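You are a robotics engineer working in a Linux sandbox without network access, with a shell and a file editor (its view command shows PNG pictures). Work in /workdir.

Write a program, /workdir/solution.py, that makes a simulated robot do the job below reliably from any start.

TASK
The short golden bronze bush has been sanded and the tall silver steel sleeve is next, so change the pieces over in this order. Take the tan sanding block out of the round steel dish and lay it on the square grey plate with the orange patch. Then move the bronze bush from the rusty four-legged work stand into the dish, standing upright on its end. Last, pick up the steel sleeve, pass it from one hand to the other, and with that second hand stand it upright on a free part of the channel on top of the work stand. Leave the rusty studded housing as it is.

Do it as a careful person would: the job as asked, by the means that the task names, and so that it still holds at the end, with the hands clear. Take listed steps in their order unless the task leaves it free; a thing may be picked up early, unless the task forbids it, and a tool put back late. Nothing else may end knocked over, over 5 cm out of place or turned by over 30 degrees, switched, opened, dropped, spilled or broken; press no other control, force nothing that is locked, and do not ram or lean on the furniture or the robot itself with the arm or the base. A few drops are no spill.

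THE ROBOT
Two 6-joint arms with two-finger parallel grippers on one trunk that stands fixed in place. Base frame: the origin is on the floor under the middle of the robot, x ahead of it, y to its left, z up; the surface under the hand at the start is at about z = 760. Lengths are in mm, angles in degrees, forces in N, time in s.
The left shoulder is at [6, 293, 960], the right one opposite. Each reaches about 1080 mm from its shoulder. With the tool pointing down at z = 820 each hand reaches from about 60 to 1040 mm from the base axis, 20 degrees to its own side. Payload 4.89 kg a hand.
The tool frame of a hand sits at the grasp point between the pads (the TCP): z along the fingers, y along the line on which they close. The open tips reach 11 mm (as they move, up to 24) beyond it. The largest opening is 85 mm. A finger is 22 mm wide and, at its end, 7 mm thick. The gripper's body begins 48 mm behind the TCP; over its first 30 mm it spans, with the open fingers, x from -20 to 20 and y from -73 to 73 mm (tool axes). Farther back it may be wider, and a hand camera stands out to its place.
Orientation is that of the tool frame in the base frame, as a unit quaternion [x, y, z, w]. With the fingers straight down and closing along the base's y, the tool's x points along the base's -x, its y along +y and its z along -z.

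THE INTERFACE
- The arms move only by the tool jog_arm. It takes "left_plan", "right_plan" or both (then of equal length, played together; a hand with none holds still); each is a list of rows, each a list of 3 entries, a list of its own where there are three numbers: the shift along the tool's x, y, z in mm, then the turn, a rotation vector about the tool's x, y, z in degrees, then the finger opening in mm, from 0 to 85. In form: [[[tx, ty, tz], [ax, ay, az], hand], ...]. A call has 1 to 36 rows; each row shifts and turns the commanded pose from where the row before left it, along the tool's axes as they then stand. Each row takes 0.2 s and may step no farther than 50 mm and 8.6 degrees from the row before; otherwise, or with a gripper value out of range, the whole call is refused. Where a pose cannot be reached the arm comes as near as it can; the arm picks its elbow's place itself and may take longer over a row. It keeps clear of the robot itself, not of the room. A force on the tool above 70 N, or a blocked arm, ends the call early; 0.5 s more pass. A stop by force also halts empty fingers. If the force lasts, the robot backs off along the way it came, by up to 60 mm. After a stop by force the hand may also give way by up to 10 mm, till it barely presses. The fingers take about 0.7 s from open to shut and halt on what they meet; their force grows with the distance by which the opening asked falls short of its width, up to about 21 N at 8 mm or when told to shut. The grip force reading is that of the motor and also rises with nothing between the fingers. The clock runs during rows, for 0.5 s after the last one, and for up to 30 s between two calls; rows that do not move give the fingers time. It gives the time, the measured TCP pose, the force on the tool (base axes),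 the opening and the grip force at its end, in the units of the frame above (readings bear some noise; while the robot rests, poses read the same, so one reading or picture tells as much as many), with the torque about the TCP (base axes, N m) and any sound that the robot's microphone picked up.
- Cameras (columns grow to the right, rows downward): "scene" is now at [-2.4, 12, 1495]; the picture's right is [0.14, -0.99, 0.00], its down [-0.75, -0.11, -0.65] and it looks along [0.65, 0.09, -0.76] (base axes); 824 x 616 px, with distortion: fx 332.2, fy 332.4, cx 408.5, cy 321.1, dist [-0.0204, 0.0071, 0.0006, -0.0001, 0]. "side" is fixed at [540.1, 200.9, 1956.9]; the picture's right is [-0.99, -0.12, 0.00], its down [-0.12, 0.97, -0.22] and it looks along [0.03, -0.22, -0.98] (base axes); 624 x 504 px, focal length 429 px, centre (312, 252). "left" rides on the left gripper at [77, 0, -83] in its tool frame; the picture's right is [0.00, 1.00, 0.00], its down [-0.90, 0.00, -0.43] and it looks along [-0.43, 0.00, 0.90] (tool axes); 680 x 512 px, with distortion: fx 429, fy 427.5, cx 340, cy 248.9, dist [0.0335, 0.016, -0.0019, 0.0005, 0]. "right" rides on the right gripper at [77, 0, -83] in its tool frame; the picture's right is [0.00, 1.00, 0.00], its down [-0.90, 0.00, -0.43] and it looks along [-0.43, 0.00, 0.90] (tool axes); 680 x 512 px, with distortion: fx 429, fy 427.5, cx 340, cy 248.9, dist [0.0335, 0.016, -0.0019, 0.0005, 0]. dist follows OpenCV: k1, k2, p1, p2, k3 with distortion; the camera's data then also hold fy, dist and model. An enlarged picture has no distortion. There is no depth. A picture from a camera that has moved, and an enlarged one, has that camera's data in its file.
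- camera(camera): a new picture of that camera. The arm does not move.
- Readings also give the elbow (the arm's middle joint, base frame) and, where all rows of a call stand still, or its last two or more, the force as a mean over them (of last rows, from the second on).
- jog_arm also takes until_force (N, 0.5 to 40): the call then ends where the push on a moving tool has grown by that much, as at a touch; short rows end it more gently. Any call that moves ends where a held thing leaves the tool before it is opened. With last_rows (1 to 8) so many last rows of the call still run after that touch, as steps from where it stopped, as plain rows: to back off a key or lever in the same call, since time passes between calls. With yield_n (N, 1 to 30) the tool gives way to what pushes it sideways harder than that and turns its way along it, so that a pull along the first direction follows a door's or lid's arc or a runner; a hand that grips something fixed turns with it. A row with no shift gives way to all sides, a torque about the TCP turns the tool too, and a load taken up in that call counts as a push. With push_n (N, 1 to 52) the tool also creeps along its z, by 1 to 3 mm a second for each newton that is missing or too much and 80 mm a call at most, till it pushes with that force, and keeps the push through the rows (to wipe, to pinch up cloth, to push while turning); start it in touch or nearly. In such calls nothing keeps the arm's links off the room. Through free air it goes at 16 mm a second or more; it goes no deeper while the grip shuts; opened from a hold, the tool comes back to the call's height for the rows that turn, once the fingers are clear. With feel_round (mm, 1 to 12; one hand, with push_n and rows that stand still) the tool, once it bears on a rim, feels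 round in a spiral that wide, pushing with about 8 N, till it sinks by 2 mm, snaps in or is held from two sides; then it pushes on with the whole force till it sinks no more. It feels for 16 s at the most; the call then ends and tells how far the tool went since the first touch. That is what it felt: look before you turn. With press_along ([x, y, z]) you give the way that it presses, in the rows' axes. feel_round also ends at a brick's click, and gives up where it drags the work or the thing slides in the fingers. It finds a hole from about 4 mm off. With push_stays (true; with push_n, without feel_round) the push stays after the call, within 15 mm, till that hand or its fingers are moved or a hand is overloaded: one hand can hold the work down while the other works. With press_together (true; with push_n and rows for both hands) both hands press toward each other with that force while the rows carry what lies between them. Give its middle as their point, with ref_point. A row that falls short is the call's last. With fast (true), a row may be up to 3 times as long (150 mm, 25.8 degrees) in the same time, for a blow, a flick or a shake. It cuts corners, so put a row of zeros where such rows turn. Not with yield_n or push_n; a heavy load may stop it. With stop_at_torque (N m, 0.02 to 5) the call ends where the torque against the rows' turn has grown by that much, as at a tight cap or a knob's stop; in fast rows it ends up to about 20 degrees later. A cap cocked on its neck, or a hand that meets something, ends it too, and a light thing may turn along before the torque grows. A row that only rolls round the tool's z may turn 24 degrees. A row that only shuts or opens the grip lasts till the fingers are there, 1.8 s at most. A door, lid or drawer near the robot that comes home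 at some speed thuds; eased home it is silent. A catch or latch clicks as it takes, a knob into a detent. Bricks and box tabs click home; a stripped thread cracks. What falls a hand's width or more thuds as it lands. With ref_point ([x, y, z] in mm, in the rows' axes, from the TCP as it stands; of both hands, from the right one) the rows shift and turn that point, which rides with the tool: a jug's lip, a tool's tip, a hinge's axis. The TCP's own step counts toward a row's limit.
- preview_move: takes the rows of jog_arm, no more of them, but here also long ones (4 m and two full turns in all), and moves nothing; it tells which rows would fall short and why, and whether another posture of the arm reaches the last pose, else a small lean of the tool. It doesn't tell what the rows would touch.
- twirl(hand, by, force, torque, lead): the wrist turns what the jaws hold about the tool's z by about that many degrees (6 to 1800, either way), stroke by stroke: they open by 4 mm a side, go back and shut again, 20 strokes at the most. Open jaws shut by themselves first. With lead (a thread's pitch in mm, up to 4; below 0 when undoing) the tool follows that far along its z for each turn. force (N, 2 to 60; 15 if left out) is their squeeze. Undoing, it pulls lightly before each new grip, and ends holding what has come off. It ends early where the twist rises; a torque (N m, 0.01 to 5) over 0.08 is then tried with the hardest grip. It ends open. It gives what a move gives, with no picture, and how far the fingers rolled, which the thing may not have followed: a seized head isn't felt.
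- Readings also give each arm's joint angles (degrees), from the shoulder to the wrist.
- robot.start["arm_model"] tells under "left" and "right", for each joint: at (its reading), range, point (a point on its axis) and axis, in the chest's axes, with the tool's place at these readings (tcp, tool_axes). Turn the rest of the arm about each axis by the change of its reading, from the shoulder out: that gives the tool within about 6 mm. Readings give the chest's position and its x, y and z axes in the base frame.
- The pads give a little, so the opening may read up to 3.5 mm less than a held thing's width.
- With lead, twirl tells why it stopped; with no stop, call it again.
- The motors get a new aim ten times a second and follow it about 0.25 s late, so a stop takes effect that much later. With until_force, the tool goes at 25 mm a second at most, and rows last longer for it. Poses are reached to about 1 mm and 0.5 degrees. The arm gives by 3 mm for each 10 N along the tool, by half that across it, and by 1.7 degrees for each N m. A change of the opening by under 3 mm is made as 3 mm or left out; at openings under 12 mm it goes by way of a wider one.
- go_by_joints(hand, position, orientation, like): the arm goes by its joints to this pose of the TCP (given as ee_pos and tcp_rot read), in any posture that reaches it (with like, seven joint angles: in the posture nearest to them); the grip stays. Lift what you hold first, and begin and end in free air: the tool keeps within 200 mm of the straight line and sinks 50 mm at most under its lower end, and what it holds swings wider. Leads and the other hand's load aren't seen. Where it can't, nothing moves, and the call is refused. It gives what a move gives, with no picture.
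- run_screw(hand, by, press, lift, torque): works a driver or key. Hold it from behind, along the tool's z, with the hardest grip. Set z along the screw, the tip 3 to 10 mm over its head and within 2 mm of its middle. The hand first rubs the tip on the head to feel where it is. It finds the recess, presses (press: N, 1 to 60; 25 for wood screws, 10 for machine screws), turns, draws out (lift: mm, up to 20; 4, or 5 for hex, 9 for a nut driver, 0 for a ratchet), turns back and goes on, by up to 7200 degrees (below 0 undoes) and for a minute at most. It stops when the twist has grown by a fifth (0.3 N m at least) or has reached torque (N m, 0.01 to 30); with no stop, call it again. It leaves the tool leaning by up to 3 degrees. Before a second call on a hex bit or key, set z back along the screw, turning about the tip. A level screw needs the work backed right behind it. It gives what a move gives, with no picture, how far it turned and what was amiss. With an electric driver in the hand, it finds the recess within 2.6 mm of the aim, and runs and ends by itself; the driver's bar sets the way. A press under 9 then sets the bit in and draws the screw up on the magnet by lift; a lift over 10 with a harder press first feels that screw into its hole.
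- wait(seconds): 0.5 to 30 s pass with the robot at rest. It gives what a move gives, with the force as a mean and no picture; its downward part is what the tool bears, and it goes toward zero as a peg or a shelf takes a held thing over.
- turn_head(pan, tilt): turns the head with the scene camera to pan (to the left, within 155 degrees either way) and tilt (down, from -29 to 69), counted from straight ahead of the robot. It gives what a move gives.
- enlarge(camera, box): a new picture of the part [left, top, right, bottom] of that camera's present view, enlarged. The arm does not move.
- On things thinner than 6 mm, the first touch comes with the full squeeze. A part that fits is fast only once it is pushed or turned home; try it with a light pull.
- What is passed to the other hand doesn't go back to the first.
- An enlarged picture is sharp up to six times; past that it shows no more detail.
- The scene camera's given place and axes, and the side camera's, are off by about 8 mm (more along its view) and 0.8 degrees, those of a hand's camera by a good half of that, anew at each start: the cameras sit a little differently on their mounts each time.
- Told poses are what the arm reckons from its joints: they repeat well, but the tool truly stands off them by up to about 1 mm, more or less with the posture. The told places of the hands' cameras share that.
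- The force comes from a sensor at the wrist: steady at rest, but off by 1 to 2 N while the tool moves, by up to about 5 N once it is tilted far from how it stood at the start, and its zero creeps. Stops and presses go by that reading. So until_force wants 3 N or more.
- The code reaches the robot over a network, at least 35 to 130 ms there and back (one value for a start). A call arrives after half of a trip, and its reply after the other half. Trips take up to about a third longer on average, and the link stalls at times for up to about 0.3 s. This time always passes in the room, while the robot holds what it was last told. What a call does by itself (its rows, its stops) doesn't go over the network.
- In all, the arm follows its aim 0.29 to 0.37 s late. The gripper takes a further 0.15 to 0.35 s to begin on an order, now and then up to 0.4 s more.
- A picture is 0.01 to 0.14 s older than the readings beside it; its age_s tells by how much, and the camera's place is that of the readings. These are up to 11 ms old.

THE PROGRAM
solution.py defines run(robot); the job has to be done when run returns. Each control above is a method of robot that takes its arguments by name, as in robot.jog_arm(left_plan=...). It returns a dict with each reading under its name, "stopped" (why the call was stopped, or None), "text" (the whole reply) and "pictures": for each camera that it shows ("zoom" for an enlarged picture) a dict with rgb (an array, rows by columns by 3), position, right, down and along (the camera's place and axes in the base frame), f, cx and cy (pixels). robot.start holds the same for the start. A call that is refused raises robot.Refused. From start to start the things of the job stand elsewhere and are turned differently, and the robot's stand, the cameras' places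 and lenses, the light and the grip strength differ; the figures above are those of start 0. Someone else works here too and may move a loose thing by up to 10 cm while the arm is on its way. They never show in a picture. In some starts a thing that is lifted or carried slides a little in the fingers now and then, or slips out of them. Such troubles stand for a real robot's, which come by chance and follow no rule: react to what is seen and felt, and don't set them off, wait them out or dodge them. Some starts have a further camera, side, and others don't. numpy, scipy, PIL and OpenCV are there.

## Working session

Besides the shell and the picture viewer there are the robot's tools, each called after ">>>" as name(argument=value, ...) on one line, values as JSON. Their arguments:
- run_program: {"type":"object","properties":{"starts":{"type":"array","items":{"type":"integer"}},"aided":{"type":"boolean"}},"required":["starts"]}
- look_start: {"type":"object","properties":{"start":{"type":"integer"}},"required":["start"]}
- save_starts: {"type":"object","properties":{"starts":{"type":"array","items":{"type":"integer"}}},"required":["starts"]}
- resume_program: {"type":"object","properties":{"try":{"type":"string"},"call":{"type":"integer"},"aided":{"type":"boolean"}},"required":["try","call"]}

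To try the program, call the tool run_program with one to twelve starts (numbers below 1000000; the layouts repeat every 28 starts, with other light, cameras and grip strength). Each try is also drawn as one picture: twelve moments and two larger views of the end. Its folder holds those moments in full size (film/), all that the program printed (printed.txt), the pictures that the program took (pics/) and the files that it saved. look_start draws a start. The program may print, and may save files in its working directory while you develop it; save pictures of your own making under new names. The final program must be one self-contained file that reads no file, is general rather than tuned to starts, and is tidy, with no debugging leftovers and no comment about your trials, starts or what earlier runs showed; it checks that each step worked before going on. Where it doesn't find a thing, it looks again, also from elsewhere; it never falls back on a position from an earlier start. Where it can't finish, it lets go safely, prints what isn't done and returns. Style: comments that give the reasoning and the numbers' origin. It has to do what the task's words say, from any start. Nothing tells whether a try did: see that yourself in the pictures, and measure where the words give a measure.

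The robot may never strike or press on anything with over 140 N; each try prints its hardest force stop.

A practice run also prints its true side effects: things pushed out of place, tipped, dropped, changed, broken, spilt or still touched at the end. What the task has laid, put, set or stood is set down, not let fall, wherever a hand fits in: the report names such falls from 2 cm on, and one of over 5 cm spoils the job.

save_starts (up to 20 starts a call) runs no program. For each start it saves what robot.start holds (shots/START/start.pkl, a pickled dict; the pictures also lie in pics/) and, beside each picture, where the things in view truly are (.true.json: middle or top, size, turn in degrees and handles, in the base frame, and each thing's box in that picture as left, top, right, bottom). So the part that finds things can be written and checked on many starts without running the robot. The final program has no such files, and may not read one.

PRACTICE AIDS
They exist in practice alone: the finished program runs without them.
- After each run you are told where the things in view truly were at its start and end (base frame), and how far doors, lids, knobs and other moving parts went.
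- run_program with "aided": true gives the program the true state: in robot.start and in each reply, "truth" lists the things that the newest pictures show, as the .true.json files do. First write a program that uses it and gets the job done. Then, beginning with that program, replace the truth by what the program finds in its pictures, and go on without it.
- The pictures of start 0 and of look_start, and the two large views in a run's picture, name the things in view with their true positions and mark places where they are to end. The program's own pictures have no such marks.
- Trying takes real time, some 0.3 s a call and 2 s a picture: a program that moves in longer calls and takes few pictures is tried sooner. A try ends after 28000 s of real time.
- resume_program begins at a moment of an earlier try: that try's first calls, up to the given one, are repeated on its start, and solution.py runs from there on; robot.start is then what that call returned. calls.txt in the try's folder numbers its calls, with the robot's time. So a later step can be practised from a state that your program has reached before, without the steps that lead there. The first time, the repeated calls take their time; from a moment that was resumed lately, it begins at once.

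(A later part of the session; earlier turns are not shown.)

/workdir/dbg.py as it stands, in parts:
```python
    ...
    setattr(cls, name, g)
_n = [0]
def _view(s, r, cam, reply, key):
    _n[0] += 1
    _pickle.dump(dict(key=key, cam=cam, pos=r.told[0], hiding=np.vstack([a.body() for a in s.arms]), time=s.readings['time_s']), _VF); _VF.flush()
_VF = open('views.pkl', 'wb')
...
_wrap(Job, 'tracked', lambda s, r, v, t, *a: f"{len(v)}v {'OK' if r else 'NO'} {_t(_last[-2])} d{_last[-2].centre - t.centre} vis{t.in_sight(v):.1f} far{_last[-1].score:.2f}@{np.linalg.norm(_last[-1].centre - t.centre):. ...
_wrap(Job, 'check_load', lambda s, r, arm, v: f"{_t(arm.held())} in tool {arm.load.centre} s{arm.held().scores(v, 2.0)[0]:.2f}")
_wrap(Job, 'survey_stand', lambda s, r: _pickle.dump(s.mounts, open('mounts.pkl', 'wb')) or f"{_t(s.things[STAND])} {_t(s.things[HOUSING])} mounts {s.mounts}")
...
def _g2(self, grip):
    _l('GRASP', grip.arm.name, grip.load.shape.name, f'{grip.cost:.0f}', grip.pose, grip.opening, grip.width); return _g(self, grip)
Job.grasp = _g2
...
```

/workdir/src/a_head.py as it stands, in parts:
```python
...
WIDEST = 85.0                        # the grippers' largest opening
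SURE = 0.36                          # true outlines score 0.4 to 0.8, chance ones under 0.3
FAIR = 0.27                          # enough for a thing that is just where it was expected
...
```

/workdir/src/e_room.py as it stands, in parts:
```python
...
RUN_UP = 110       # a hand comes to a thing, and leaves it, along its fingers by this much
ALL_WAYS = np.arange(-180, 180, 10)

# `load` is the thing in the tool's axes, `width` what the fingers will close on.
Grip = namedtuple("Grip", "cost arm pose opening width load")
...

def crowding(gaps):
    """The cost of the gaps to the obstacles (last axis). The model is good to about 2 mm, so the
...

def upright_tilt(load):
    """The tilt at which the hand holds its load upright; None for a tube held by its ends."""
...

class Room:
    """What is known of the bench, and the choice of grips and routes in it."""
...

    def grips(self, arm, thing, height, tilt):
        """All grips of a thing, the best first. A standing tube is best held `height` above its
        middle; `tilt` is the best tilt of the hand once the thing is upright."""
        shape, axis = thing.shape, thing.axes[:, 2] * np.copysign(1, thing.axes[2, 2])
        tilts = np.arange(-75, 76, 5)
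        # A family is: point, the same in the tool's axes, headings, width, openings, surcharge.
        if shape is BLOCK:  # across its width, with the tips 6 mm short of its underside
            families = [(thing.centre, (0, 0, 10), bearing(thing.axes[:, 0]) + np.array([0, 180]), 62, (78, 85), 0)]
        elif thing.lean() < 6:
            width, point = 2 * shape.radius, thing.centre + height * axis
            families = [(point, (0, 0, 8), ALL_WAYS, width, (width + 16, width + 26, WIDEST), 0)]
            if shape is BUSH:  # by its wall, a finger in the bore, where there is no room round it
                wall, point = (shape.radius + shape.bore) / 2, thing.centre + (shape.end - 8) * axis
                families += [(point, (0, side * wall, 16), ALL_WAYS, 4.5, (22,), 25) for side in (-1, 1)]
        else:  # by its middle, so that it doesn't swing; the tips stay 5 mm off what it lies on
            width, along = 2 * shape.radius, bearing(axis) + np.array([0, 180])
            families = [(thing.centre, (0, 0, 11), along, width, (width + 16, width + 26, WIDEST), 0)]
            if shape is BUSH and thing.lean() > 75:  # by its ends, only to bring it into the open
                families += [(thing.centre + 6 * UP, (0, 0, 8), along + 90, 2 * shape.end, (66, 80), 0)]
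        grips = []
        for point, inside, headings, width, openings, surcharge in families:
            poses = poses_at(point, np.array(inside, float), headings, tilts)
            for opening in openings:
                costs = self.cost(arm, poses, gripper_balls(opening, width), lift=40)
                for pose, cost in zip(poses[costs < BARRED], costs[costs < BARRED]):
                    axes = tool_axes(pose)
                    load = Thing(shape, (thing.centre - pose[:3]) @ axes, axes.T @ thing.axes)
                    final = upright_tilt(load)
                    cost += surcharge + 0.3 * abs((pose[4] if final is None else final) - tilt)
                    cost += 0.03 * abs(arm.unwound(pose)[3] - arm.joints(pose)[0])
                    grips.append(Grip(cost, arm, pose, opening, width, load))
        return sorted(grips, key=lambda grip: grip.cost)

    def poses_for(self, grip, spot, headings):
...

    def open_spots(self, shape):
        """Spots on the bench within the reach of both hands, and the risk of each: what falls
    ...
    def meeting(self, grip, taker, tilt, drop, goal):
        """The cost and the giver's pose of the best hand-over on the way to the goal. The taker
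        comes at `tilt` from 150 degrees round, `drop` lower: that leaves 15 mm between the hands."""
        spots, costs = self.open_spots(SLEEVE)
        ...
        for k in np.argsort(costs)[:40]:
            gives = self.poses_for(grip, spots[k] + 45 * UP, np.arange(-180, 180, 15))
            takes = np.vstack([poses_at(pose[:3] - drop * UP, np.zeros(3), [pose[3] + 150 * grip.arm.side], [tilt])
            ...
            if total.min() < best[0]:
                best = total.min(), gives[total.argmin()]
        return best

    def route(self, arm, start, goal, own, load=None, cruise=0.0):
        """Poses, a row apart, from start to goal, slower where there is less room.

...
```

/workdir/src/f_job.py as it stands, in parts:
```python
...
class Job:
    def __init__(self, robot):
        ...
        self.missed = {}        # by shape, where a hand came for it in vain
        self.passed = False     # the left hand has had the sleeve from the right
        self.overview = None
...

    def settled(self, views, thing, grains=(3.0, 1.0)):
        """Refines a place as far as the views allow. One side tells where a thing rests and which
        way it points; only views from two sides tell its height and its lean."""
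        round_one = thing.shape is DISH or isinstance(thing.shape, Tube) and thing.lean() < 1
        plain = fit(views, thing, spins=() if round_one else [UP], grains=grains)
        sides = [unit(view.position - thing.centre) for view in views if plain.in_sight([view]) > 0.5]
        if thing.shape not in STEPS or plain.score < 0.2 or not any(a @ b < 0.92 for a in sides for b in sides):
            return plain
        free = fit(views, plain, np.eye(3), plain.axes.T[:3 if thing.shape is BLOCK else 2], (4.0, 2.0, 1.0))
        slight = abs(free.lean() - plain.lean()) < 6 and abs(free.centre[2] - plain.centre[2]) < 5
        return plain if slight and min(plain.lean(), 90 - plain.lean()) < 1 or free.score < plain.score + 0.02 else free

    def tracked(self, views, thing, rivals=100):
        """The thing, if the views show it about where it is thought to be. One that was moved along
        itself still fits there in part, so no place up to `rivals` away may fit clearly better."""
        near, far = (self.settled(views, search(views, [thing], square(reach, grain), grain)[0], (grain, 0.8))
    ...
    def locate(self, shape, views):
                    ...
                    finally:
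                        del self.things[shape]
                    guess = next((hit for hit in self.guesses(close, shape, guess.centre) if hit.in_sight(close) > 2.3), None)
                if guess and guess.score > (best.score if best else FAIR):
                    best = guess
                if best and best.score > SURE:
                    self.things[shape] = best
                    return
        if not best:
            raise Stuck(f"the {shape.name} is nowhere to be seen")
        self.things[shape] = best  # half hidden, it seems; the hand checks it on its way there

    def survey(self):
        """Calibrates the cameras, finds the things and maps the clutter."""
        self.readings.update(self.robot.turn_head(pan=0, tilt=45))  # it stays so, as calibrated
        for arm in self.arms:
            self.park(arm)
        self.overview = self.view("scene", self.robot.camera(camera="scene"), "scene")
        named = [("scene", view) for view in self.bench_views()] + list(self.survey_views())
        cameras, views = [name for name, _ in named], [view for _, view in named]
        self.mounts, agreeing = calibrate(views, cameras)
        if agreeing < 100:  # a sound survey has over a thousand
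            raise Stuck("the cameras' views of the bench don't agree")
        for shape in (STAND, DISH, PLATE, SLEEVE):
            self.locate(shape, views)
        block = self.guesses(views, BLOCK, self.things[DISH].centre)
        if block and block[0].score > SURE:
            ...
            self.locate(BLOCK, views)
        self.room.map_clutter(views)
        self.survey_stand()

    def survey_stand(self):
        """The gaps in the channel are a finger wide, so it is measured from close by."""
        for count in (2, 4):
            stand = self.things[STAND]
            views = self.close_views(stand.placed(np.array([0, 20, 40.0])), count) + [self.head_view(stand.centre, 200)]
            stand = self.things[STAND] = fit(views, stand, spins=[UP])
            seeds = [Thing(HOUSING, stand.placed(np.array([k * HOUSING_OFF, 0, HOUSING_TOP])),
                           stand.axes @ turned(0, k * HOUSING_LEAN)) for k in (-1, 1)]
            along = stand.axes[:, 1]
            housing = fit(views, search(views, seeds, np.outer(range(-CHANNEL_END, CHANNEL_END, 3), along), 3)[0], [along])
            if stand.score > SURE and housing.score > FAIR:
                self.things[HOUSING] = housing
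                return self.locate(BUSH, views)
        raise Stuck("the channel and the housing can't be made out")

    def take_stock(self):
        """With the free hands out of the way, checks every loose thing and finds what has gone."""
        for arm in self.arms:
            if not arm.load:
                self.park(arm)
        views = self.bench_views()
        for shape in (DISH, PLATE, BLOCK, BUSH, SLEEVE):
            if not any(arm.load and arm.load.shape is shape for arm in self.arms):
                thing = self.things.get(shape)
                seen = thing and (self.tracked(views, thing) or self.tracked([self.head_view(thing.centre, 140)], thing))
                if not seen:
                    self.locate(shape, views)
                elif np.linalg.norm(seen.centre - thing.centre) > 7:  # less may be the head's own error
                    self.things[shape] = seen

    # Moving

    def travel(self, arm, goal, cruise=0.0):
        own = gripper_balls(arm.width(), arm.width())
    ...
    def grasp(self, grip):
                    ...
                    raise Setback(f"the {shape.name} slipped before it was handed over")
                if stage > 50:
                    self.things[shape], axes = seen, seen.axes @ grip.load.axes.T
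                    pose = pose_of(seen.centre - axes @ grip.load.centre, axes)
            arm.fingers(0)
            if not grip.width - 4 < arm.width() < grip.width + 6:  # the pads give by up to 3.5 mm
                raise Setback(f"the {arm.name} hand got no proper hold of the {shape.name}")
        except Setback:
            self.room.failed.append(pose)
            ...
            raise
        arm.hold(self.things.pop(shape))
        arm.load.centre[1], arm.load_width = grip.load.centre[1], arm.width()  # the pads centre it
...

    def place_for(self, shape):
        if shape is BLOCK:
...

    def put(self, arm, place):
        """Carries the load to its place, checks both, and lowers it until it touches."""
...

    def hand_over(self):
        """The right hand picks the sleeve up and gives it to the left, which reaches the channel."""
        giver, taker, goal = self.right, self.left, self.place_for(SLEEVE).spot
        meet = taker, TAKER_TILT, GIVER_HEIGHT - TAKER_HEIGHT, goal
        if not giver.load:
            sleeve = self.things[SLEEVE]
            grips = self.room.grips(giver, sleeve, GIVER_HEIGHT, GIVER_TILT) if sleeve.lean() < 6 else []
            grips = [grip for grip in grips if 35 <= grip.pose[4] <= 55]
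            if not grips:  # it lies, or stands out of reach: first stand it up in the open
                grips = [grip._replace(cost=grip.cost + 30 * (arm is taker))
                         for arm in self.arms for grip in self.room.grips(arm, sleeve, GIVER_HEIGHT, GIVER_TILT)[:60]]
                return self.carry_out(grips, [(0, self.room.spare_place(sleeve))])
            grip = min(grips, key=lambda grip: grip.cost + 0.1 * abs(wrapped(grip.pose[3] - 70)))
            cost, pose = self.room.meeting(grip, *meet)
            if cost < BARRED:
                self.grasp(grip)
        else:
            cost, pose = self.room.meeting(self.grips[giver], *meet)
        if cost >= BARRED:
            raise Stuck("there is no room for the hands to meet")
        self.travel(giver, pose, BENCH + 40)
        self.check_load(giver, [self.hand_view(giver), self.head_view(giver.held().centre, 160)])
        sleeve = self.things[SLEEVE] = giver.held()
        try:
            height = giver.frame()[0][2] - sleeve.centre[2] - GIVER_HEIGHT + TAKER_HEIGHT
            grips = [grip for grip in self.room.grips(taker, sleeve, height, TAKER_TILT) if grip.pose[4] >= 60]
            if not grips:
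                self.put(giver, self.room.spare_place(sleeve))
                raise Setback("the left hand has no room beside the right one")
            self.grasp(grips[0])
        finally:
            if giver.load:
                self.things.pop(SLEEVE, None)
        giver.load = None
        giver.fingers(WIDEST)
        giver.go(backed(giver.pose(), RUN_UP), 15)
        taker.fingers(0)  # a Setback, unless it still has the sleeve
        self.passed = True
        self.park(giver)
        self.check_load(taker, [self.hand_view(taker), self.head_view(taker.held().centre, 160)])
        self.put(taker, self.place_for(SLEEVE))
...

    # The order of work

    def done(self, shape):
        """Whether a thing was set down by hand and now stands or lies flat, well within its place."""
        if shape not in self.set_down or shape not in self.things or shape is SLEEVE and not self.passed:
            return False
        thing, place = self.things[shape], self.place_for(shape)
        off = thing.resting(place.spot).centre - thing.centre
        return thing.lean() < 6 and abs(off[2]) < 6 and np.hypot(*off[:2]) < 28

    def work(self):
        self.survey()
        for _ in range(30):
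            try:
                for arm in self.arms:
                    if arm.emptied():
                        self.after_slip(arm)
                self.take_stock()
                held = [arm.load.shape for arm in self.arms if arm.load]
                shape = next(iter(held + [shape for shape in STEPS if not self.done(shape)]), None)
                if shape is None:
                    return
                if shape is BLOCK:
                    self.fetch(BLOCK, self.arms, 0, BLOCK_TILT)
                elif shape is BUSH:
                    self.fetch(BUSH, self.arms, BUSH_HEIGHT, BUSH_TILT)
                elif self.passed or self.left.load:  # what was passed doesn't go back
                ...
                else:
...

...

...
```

View /workdir/o.png

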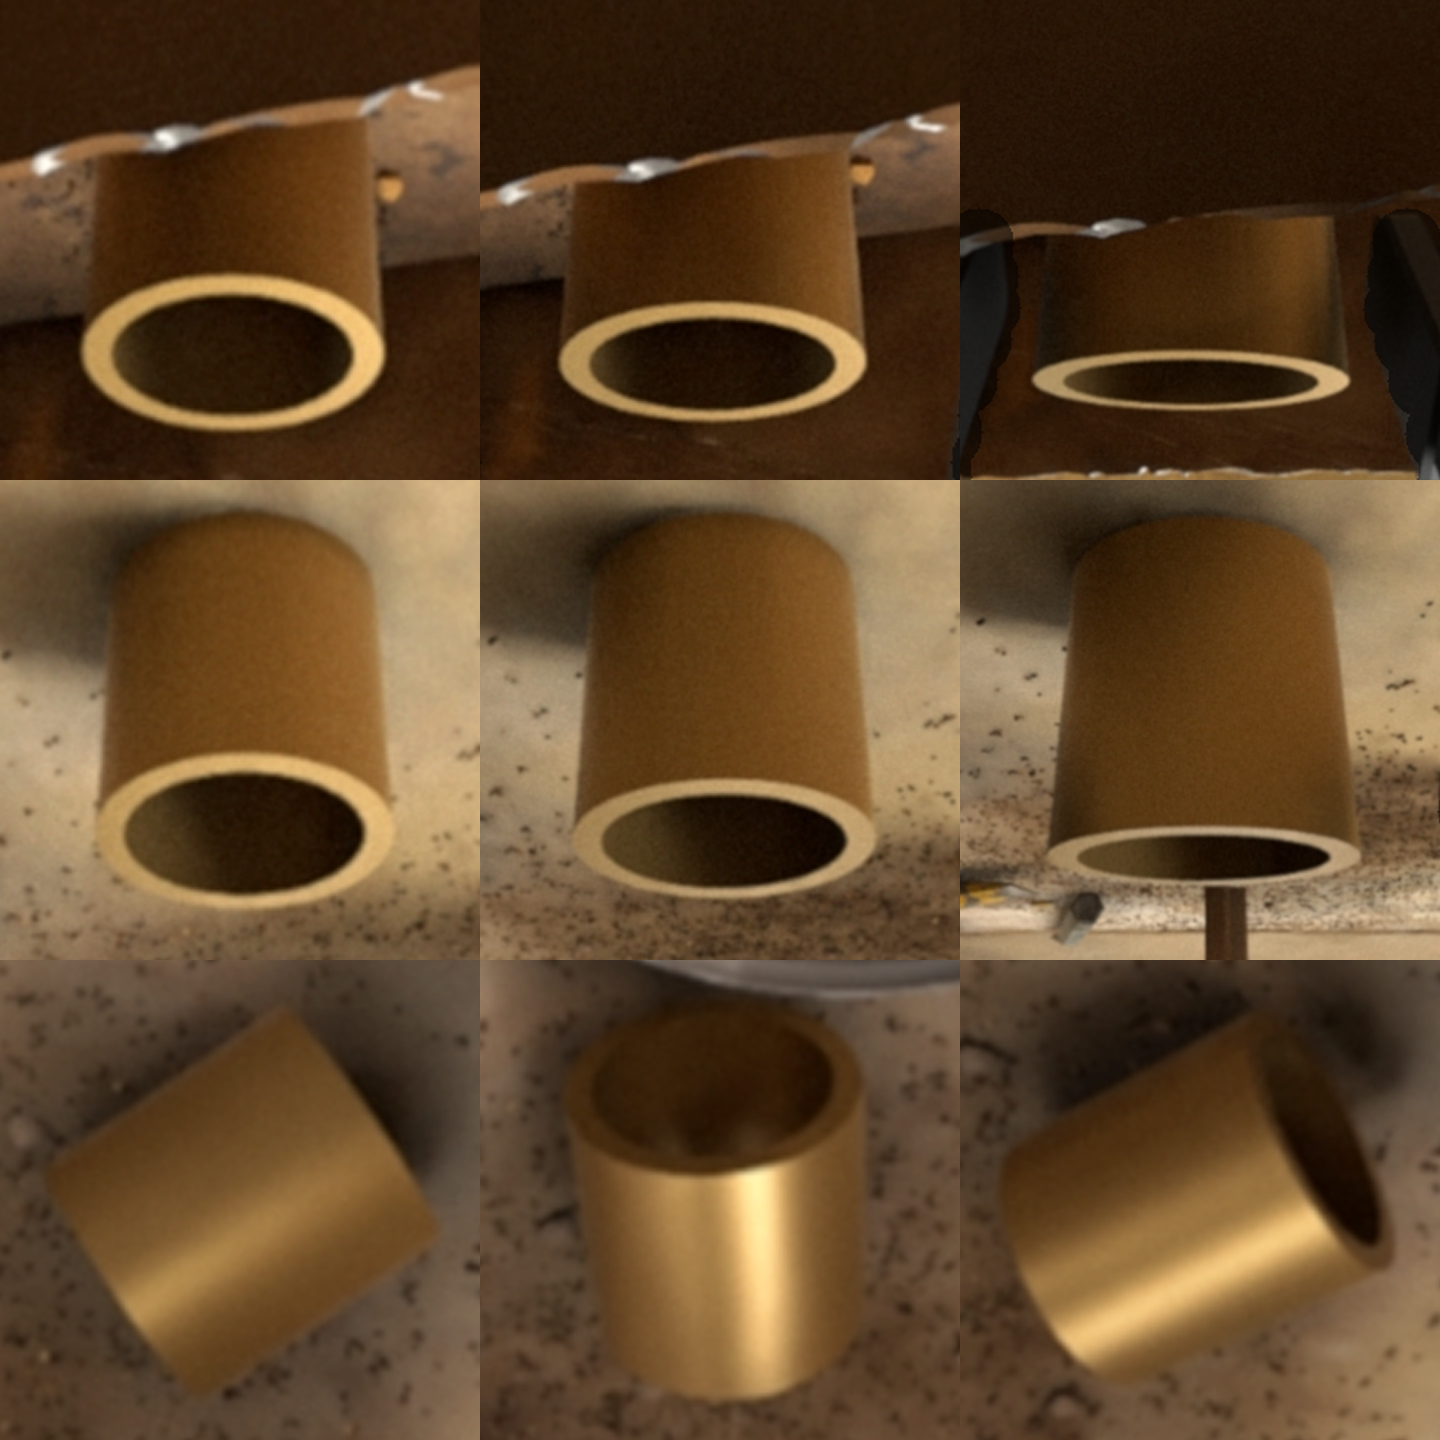

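```bash
cd /workdir && cp -r src src_v1 && python - <<'E'
from ed import *
# ---- planning
between(E_,'# `load` is the thing','def crowding','''# `load` is the thing in the tool's axes once the hand has risen by `hoist`; `width` is what the
# fingers close on.
Grip = namedtuple("Grip", "cost arm pose opening width load hoist")
# Where a thing is to go: what bears it (None for the bench), how high its foot comes in, and
# whether it is to stand (lean 0) or to lie (90).
Place = namedtuple("Place", "support spot hover lean", defaults=[0])


''')
between(E_,'def upright_tilt','class Room','''def tilt_for(load, lean=0):
    """The tilt at which the hand holds its load at that lean; None for a tube held by its ends."""
    x, y, z = load.axes[:, 2]
    return None if abs(y) > 0.7 else wrapped(2 * (np.degrees(np.arctan2(x, z)) + lean)) / 2


def holds(thing, height):
    """The ways to take a thing: a point of it, that point in the tool's axes, the hand's headings,
    the width to close on, and a surcharge. A standing tube is taken `height` above its middle."""
    shape, axis = thing.shape, thing.axes[:, 2] * np.copysign(1, thing.axes[2, 2])
    if shape is BLOCK:  # across its width, with the tips 6 or 13 mm short of its underside
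        along = thing.axes[:, 0]
        return [(thing.centre + off * along, (0, 0, depth), bearing(along) + (0, 180), 62, 0.6 * abs(off) + surcharge)
                for off in (0, -18, 18, -36, 36) for depth, surcharge in ((10, 0), (17, 25))]
    width, along = 2 * shape.radius, bearing(axis) + np.array([0, 180])
    if thing.lean() < UPRIGHT:
        ways = [(thing.centre + height * axis, (0, 0, 8), ALL_WAYS, width, 0)]
        if shape is BUSH:  # by its wall, a finger in the bore, where there is no room round it
            ways += [(thing.centre + (shape.end - 8) * axis, (0, side * (shape.radius + shape.bore) / 2, 16),
                      ALL_WAYS, shape.radius - shape.bore, 25) for side in (-1, 1)]
        return ways
    ways = [(thing.centre, (0, 0, 11), along, width, 0)]  # held by its middle, it doesn't swing
    if shape is SLEEVE:  # held near an end, it swings between the pads until it hangs
        ways += [(thing.centre + off * axis, (0, 0, 11), along, width, 60 - 0.5 * abs(off))
                 for off in (58, 40, -58, -40)[:4 if thing.lean() > 80 else 2]]
    else:
        ways += [(thing.centre + off * axis, (0, 0, 13), along, width, 20) for off in (-12, 12)]
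        if thing.lean() > 70:  # by its ends, only to bring it into the open
            ways += [(thing.centre + 6 * UP, (0, 0, 8), along + 90, 2 * shape.end, 0)]
    return ways


def as_held(thing, point, pose):
    """How a thing taken at that point will sit in the hand, and how far the hand must rise first."""
    axes, centre, axis, hoist = tool_axes(pose), thing.centre, thing.axes[:, 2], 0
    if thing.shape is SLEEVE and thing.lean() >= UPRIGHT and (point != centre).any():
        centre, axis = point - np.linalg.norm(point - centre) * UP, UP
        hoist = thing.centre[2] + 10 - (centre[2] - SLEEVE.end)  # clear of whatever it lay on
    x, y, z = axis @ axes
    squared = turned(0, 0, 90) if abs(y) > 0.7 else turned(0, np.degrees(np.arctan2(x, z)))  # by the pads
    return Thing(thing.shape, (centre - pose[:3]) @ axes, squared), hoist


''')
between(E_,'    def grips(self','    def open_spots','''    def grips(self, arm, thing, height, tilt):
        """All grips of a thing, the best first. `tilt` is the hand's best once the thing is upright."""
        grips = []
        for point, inside, headings, width, surcharge in holds(thing, height):
            poses = poses_at(point, np.array(inside, float), headings, range(-75, 76, 5))
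            for opening in {min(width + room, WIDEST) for room in ((17,) if width < 10 else (14, 26, 45))}:
                costs = self.cost(arm, poses, gripper_balls(opening, width), lift=40)
                for pose, cost in zip(poses[costs < BARRED], costs[costs < BARRED]):
                    load, hoist = as_held(thing, point, pose)
                    final = tilt_for(load)
                    cost += surcharge + 0.3 * abs((pose[4] if final is None else final) - tilt)
                    cost += 0.03 * abs(arm.unwound(pose)[3] - arm.joints(pose)[0])
                    grips.append(Grip(cost, arm, pose, opening, width, load, hoist))
        return sorted(grips, key=lambda grip: grip.cost)

    def poses_for(self, grip, place, headings):
        """Poses that put the load's foot on the place's spot."""
        tilt = tilt_for(grip.load, place.lean)
        tilt = grip.pose[4] if tilt is None else tilt
        axes = tool_axes(np.r_[place.spot, 0, tilt]) @ grip.load.axes
        return poses_at(Thing(grip.load.shape, place.spot, axes).resting(place.spot).centre,
                        grip.load.centre, headings, [tilt])

    def setting(self, grip, place, headings=ALL_WAYS):
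        """The cost and the pose of the best way to set a load down there and let it go."""
        poses = self.poses_for(grip, place, headings)
        costs = self.cost(grip.arm, poses, gripper_balls(grip.opening, grip.width), lift=place.hover,
                          without=[grip.load.shape], alone=True)
        costs += 0.03 * np.abs([grip.arm.unwound(pose)[3] - grip.arm.unwound(grip.pose)[3] for pose in poses])
        costs += BARRED * (tilt_for(grip.load) is None and not place.lean)
        return costs.min(), poses[costs.argmin()]

''')
sub(E_,'gives = self.poses_for(grip, spots[k] + 45 * UP, np.arange(-180, 180, 15))','gives = self.poses_for(grip, Place(None, spots[k] + 45 * UP, 0), range(-180, 180, 15))')
sub(E_,'(thing.centre + off * along, (0, 0, depth), bearing(along) + (0, 180), 62,','(thing.centre + off * along, (0, 0, depth), bearing(along) + BOTH_WAYS, 62,')
sub(E_,'bearing(axis) + np.array([0, 180])','bearing(axis) + BOTH_WAYS')
sub(E_,'ALL_WAYS = np.arange(-180, 180, 10)\n','ALL_WAYS, BOTH_WAYS = np.arange(-180, 180, 10), np.array([0, 180])\n')
sub(A,'SURE = 0.36 ','UPRIGHT = 6                          # a smaller lean is within the error of a fit; none can rest so\nSURE = 0.36 ')
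# ---- job
between(F,'    def settled(','    def tracked(','''    def settled(self, views, thing, grains=(3.0, 1.0)):
        """Refines a place as far as the views allow. One side tells where a thing rests and which
        way it points; only views from two sides tell its height and its lean."""
        round_one = thing.shape is DISH or isinstance(thing.shape, Tube) and thing.lean() < UPRIGHT
        plain = fit(views, thing, spins=() if round_one else [UP], grains=grains)
        sides = [unit(view.position - thing.centre) for view in views if plain.in_sight([view]) > 0.5]
        if thing.shape not in STEPS or plain.score < 0.2 or not any(a @ b < 0.92 for a in sides for b in sides):
            return plain
        free = fit(views, plain, np.eye(3), plain.axes.T[:3 if thing.shape is BLOCK else 2], (4.0, 2.0, 1.0))
        # The levels that things rest on are at least 14 mm apart.
        slight = abs(free.lean() - plain.lean()) < UPRIGHT and abs(free.centre[2] - plain.centre[2]) < 7
        level = min(plain.lean(), 90 - plain.lean()) < 1
        return plain if slight and level or free.score < plain.score + 0.02 or free.foot() < BENCH - 4 else free

''')
between(F,'        self.room.map_clutter(views)','    # Moving','''        self.room.map_clutter(views)
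        self.locate(BUSH, self.survey_stand())

    def survey_stand(self):
        """The gaps in the channel are a finger wide, so it is measured from close by."""
        for count in (2, 4):
            stand = self.things[STAND]
            views = self.close_views(stand.placed(np.array([0, 20, 40.0])), count) + [self.head_view(stand.centre, 200)]
            stand = self.things[STAND] = fit(views, stand, spins=[UP])
            seeds = [Thing(HOUSING, stand.placed(np.array([k * HOUSING_OFF, 0, HOUSING_TOP])),
                           stand.axes @ turned(0, k * HOUSING_LEAN)) for k in (-1, 1)]
            along = stand.axes[:, 1]
            housing = fit(views, search(views, seeds, np.outer(range(-CHANNEL_END, CHANNEL_END, 3), along), 3)[0], [along])
            if stand.score > SURE and housing.score > FAIR:
                self.things[HOUSING] = housing
                return views
        raise Stuck("the channel and the housing can't be made out")

    def take_stock(self):
        """With the free hands out of the way, checks every loose thing and finds what has gone."""
        for arm in self.arms:
            if not arm.load:
                self.park(arm)
        views = self.bench_views()
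        for shape in (STAND, DISH, PLATE, BLOCK, BUSH, SLEEVE):
            if any(arm.load and arm.load.shape is shape for arm in self.arms):
                continue
            thing = self.things.get(shape)
            seen = thing and (self.tracked(views, thing)
                              or self.tracked([self.head_view(thing.centre, shape.bound + 70)], thing))
            if not seen or np.linalg.norm(seen.centre - thing.centre) > 9:  # less may be the head's own error
                self.locate(shape, views)
                if shape is STAND:
                    self.survey_stand()

''')
between(F,'''                if stage > 50:
''','            arm.fingers(0)','''                if stage > 50:
                    self.things[shape], spin = seen, seen.axes @ thing.axes.T
                    aim = pose_of(seen.centre + spin @ (pose[:3] - thing.centre), spin @ tool_axes(pose))
                    if abs(wrapped(aim[3] - grip.pose[3])) > 12:
                        raise Setback(f"the {shape.name} is turned another way than it seemed")
                    pose = aim
''')
between(F,'        arm.hold(self.things.pop(shape))','    def place_for','''        del self.things[shape]
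        arm.load, arm.load_width = grip.load, arm.width()
        self.grips[arm] = grip._replace(pose=pose)
        self.set_down.discard(shape)
        self.misfits = 0
        if grip.hoist:
            arm.go(raised(pose, grip.hoist), 8)
            self.check_load(arm)

    def check_load(self, arm):
        """Measures how the load now sits: it may have slid down or swung between the pads.
        Returns the views, with the load left out of them."""
        held, (position, axes) = arm.held(), arm.frame()
        views = [self.hand_view(arm), self.head_view(held.centre, 190)]
        swings = [Rotation.from_rotvec(angle * axes[:, 1], degrees=True).as_matrix() for angle in range(-32, 33, 4)]
        seeds = [Thing(held.shape, position + swing @ (held.centre - position), swing @ held.axes) for swing in swings]
        shifts = np.array([on * np.cross(axes[:, 1], UP) - down * UP for on in range(-12, 13, 3)
                           for down in range(-9, 80 if held.shape is SLEEVE else 25, 3)])
        seen = fit(views, search(views, seeds, shifts, 3)[0], axes.T[[0, 2]], [axes[:, 1]])
        if seen.score > max(SURE, held.scores(views, 2.0)[0] + 0.05):
            arm.hold(seen)
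            self.grips[arm] = self.grips[arm]._replace(load=arm.load)
        return [view.without(arm.held().balls()) for view in views]

''')
between(F,'    def put(self','    def hand_over(','''    def plan(self, thing, grips, final=True):
        """The cheapest of these grips, and the place to take the thing to with it: its own, if
        `final`, or else the open bench, where it can be gripped anew."""
        spare = self.room.spare_place(thing)
        detour = 1000 if thing.shape in self.set_down else 50  # not twice running
        places = [(0, self.place_for(thing.shape))] * final + [(detour, spare)]
        places += [(detour + 100, spare._replace(lean=90))] * (thing.shape is not BLOCK)
        plans = [(grip.cost + self.room.setting(grip, place)[0] + surcharge, grip, place)
                 for grip in grips for surcharge, place in places]
        cost, grip, place = min(plans, key=lambda plan: plan[0], default=(BARRED, None, None))
        if cost >= BARRED:
            raise Stuck(f"no hand has room to take the {thing.shape.name} and set it down")
        return grip, place

    def put(self, arm, place):
        """Carries the load to its place, checks both, and lowers it until it touches."""
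        shape = arm.load.shape
        pose = self.room.setting(self.grips[arm], place)[1]
        cruise = min(place.spot[2], PLATE_TOP) + place.hover
        self.travel(arm, raised(pose, place.hover), cruise)
        for height in (10, 0):
            views = self.check_load(arm)
            support = place.support and self.tracked(views, self.things[place.support])
            if place.support and not support:
                aside = self.room.spare_place(arm.held())._replace(hover=cruise - BENCH)
                self.travel(arm, raised(self.room.setting(self.grips[arm], aside)[1], aside.hover), cruise)
                self.misfits += 1
                raise Setback(f"the {place.support.name} isn't where it was")
            if place.support in (DISH, PLATE):
                place = place._replace(spot=support.centre)
            pose = self.room.poses_for(self.grips[arm], place, [pose[3]])[0]
            if height:
                arm.go(np.r_[pose[:2], max(arm.pose()[2], pose[2] + height), pose[3:]], 8)
                if arm.go(raised(pose, height), 5, until_force=4):
                    break
        touched = arm.go(raised(pose, -12), 2, until_force=4)
        if not touched or arm.held().foot() > place.spot[2] + 12:
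            self.room.failed.append(pose)
            self.misfits += 1
            arm.go(raised(arm.pose(), 30), 6)
            raise Setback(f"the {shape.name} didn't come to rest at the right height")
        self.release(arm, place)

    def release(self, arm, place):
        """Opens the hand on a load that rests in its place, and draws back."""
        thing, grip = arm.held(), self.grips.pop(arm)
        flat = turned(bearing(thing.axes[:, 2 if place.lean else 0]), place.lean)
        self.things[thing.shape] = Thing(thing.shape, thing.centre, flat).resting(np.r_[thing.centre[:2], place.spot[2]])
        self.set_down.add(thing.shape)
        arm.load = None
        arm.fingers(grip.opening)
        arm.go(backed(arm.pose(), 25), 5)
        arm.go(backed(arm.pose(), RUN_UP - 25), 15)

    def put_away(self, arm, final=True):
        """Sets down what a hand holds. A hold that has failed twice at its place is given up."""
        self.put(arm, self.plan(arm.held(), [self.grips[arm]], final and self.misfits < 2)[1])

    def fetch(self, shape, arms, height, tilt, final=True):
        """Picks a thing up and takes it to its place or, failing that, into the open."""
        thing = self.things[shape]
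        grips = [grip for arm in arms for grip in self.room.grips(arm, thing, height, tilt)[:60]]
        grip, _ = self.plan(thing, grips, final)
        self.grasp(grip)
        self.put_away(grip.arm, final)

''')
between(F,'    def hand_over(','    # The order of work','''    def hand_over(self):
        """The right hand picks the sleeve up and gives it to the left, which reaches the channel."""
        giver, taker = self.right, self.left
        if giver.load:
            grip = self.grips[giver]
        else:
            sleeve = self.things[SLEEVE]
            grips = self.room.grips(giver, sleeve, GIVER_HEIGHT, GIVER_TILT) if sleeve.lean() < UPRIGHT else []
            grip = min((grip for grip in grips if 35 <= grip.pose[4] <= 55), default=None,
                       key=lambda grip: grip.cost + 0.1 * abs(wrapped(grip.pose[3] - 70)))
            if not grip:  # it lies, or is hemmed in: first stand it up in the open
                return self.fetch(SLEEVE, self.arms, GIVER_HEIGHT, GIVER_TILT, final=False)
        pose = self.room.meeting(grip, taker, TAKER_TILT, GIVER_HEIGHT - TAKER_HEIGHT, self.place_for(SLEEVE).spot)
        if not giver.load:
            self.grasp(grip)
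        self.travel(giver, pose, BENCH + 40)
        self.check_load(giver)
        sleeve = self.things[SLEEVE] = giver.held()
        try:
            height = giver.frame()[0][2] - sleeve.centre[2] - GIVER_HEIGHT + TAKER_HEIGHT
            grips = self.room.grips(taker, sleeve, height, TAKER_TILT) if sleeve.lean() < UPRIGHT else []
            grip = next((grip for grip in grips if grip.pose[4] >= 60), None)
            if grip:
                self.grasp(grip)
        finally:
            self.things.pop(SLEEVE, None)
        if not grip:  # it sits badly in the right hand, which has to take it anew
            return self.put_away(giver, final=False)
        giver.load, self.passed = None, True
        giver.fingers(WIDEST)
        giver.go(backed(giver.pose(), RUN_UP), 15)
        self.park(giver)
        self.check_load(taker)
        self.put_away(taker)

    def after_slip(self, arm):
        """Rises clear of a thing that has slipped and looks for it, first of all straight below."""
        thing, arm.load = arm.held(), None
        below = np.arange(thing.foot(), BENCH - 10, -5.0)
        column = np.c_[np.tile(thing.centre[:2], (len(below), 1)), below, np.zeros(len(below))]
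        floor = below[np.argmax(self.room.gaps(column[:, None]).min(-1) < 4)]
        self.things[thing.shape] = thing.resting(np.r_[thing.centre[:2], max(floor, BENCH)])
        arm.go(raised(backed(arm.pose(), 40), 60), 10, until_force=10)
        self.park(arm)
        self.locate(thing.shape, self.bench_views())

''')
between(F,'    def done(','def run(robot)','''    def done(self, shape):
        """Whether a thing was set down by hand and now stands or lies flat, well within its place."""
        if shape not in self.set_down or shape not in self.things or shape is SLEEVE and not self.passed:
            return False
        thing, place = self.things[shape], self.place_for(shape)
        off = thing.resting(place.spot).centre - thing.centre
        return thing.lean() < UPRIGHT and abs(off[2]) < 7 and np.hypot(*off[:2]) < 28

    def advance(self):
        """Sees how things stand and does the first step that isn't done; False if there is none."""
        for arm in self.arms:
            if arm.emptied():
                self.after_slip(arm)
            elif arm.load:
                self.check_load(arm)
        self.take_stock()
        holder = next((arm for arm in self.arms if arm.load), None)
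        shape = holder.load.shape if holder else next((shape for shape in STEPS if not self.done(shape)), None)
        if shape is SLEEVE and not self.passed and holder is not self.left:
            self.hand_over()
        elif holder:
            self.put_away(holder, final=shape is not SLEEVE or self.passed)
        elif shape is SLEEVE:  # what was passed doesn't go back
            self.fetch(SLEEVE, [self.left], TAKER_HEIGHT, TAKER_TILT)
        elif shape is BUSH:
            self.fetch(BUSH, self.arms, BUSH_HEIGHT, BUSH_TILT)
        elif shape is BLOCK:
            self.fetch(BLOCK, self.arms, 0, BLOCK_TILT)
        return shape is not None

    def work(self):
        self.survey()
        for _ in range(25):
            try:
                if not self.advance():
                    return
            except Setback as setback:
                print(f"Trying again: {setback}.")
                self.readings.update(self.robot.wait(seconds=3))  # what has fallen comes to rest
        raise Stuck("too many tries went wrong")

    def leave(self):
        """Sets down on the open bench whatever a hand still holds, and takes both hands clear."""
        for arm in self.arms:
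            for _ in range(3):
                try:
                    if arm.emptied():
                        arm.load = None
                    if arm.load:
                        self.put_away(arm, final=False)
                    self.park(arm)
                    break
                except (Setback, Stuck, self.robot.Refused) as why:
                    print(f"The {arm.name} hand isn't clear yet: {why}.")


''')
sub(F,'''        self.passed = False ''','''        self.misfits = 0        # how often setting down has failed with the present hold
        self.passed = False ''')
sub(E_,'"""The cost and the giver\'s pose of the best hand-over on the way to the goal. The taker\n        comes at','"""The giver\'s pose for the best hand-over on the way to the goal. The taker\n        comes at')
sub(E_,'''                best = total.min(), gives[total.argmin()]
        return best
''','''                best = total.min(), gives[total.argmin()]
        if best[1] is None:
            raise Stuck("there is no room for the hands to meet")
        return best[1]
''')
sub('dbg.py',"lambda s, r, arm, v: f\"{_t(arm.held())} in tool {arm.load.centre} s{arm.held().scores(v, 2.0)[0]:.2f}\"","lambda s, r, arm: f\"{_t(arm.held())} in tool {arm.load.centre} s{arm.held().scores(_lv[-2:], 2.0)[0]:.2f}\"")
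sub('dbg.py',"    _n[0] += 1\n","    _lv[:] = _lv[-1:] + [r]\n")
sub('dbg.py',"_n = [0]","_lv = []")
sub('dbg.py',"grip.opening, grip.width); return","grip.opening, grip.width, round(grip.hoist)); return")
open('dbg.py','a').write("_wrap(Job, 'plan', lambda s, r, *a, **k: f\"{r[0].cost:.0f} {r[1].support and r[1].support.name} {r[1].spot} lean{r[1].lean}\")\n")
E
./build.sh; wc -l src/*.py | tail -1
cat > t1.py <<'E'
from rv import *
class J(Job):
    def __init__(s): pass
j=J()
for run in sorted(os.path.basename(d) for d in glob.glob('runs/01[34]_*')):
    R,m=rviews(run);L=open(f'runs/{run}/log.txt').read().split('\n')
    c=[float(x) for x in re.search(r'stand\[([^\]]*)\]',[l for l in L if 'survey_stand' in l][0]).group(1).split()]
    st=Thing(STAND,c,turned(15));print(run,end=' ')
    for l in [l for l in L if 'check_load sleeve' in l][-2:]:
        t=float(l[1:7]);p=[float(x) for x in re.search(r'sleeve\[([^\]]*)\]',l).group(1).split()]
        V=[v.without(Thing(SLEEVE,p,np.eye(3)).balls()) for v in at(R,t)];s=j.tracked(V,st)
        print(len(V),s and (round(s.score,2),(s.centre-st.centre).round(1).tolist()[:2]),end=' ')
    V=[r['get']() for r in R if r['key']=='zoom'][:2];s=j.tracked(V,st);print('wide',s and (round(s.score,2),(s.centre-st.centre).round(1).tolist()[:2]))
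E
python t1.py | sed 's/np.float64//g'
```

```text
 1358 total
013_start0 2 ((0.45), [-1.6, 5.1]) 2 ((0.5), [1.1, -0.6]) wide ((0.66), [0.1, -0.4])
013_start1 2 ((0.41), [2.6, 3.5]) 2 ((0.54), [2.7, 2.8]) wide ((0.6), [2.8, -0.4])
013_start10 2 ((0.48), [-2.9, 6.9]) 2 ((0.5), [-1.4, 3.5]) wide ((0.67), [-0.6, -1.4])
013_start2 2 ((0.43), [-0.6, -1.0]) 2 ((0.43), [0.1, -0.6]) wide ((0.64), [-1.4, -1.1])
013_start7 2 ((0.47), [-0.4, -1.0]) 2 ((0.45), [-0.4, -1.4]) wide ((0.66), [-1.0, 0.3])
014_start11 2 ((0.52), [-0.7, 0.7]) 2 ((0.66), [0.2, 0.4]) wide ((0.66), [-1.6, -0.9])
014_start23 2 ((0.52), [1.4, -2.8]) 2 ((0.63), [0.4, 1.7]) wide ((0.65), [0.7, -1.7])
014_start25 2 ((0.58), [0.9, 0.8]) 2 ((0.58), [0.9, 0.8]) wide ((0.64), [0.9, -0.4])
014_start27 2 ((0.46), [-0.6, 4.5]) 2 ((0.53), [-2.1, 7.0]) wide ((0.7), [0.2, 0.2])
014_start3 wide ((0.74), [-1.8, 0.4])
014_start4 2 ((0.55), [-1.4, 1.0]) 2 ((0.53), [-0.1, -0.2]) wide ((0.66), [-0.5, -0.4])
014_start8 wide ((0.63), [0.4, -0.6])
014_start9 2 ((0.42), [0.4, -1.7]) 2 ((0.49), [0.0, 0.6]) wide ((0.66), [0.7, -1.9])
```

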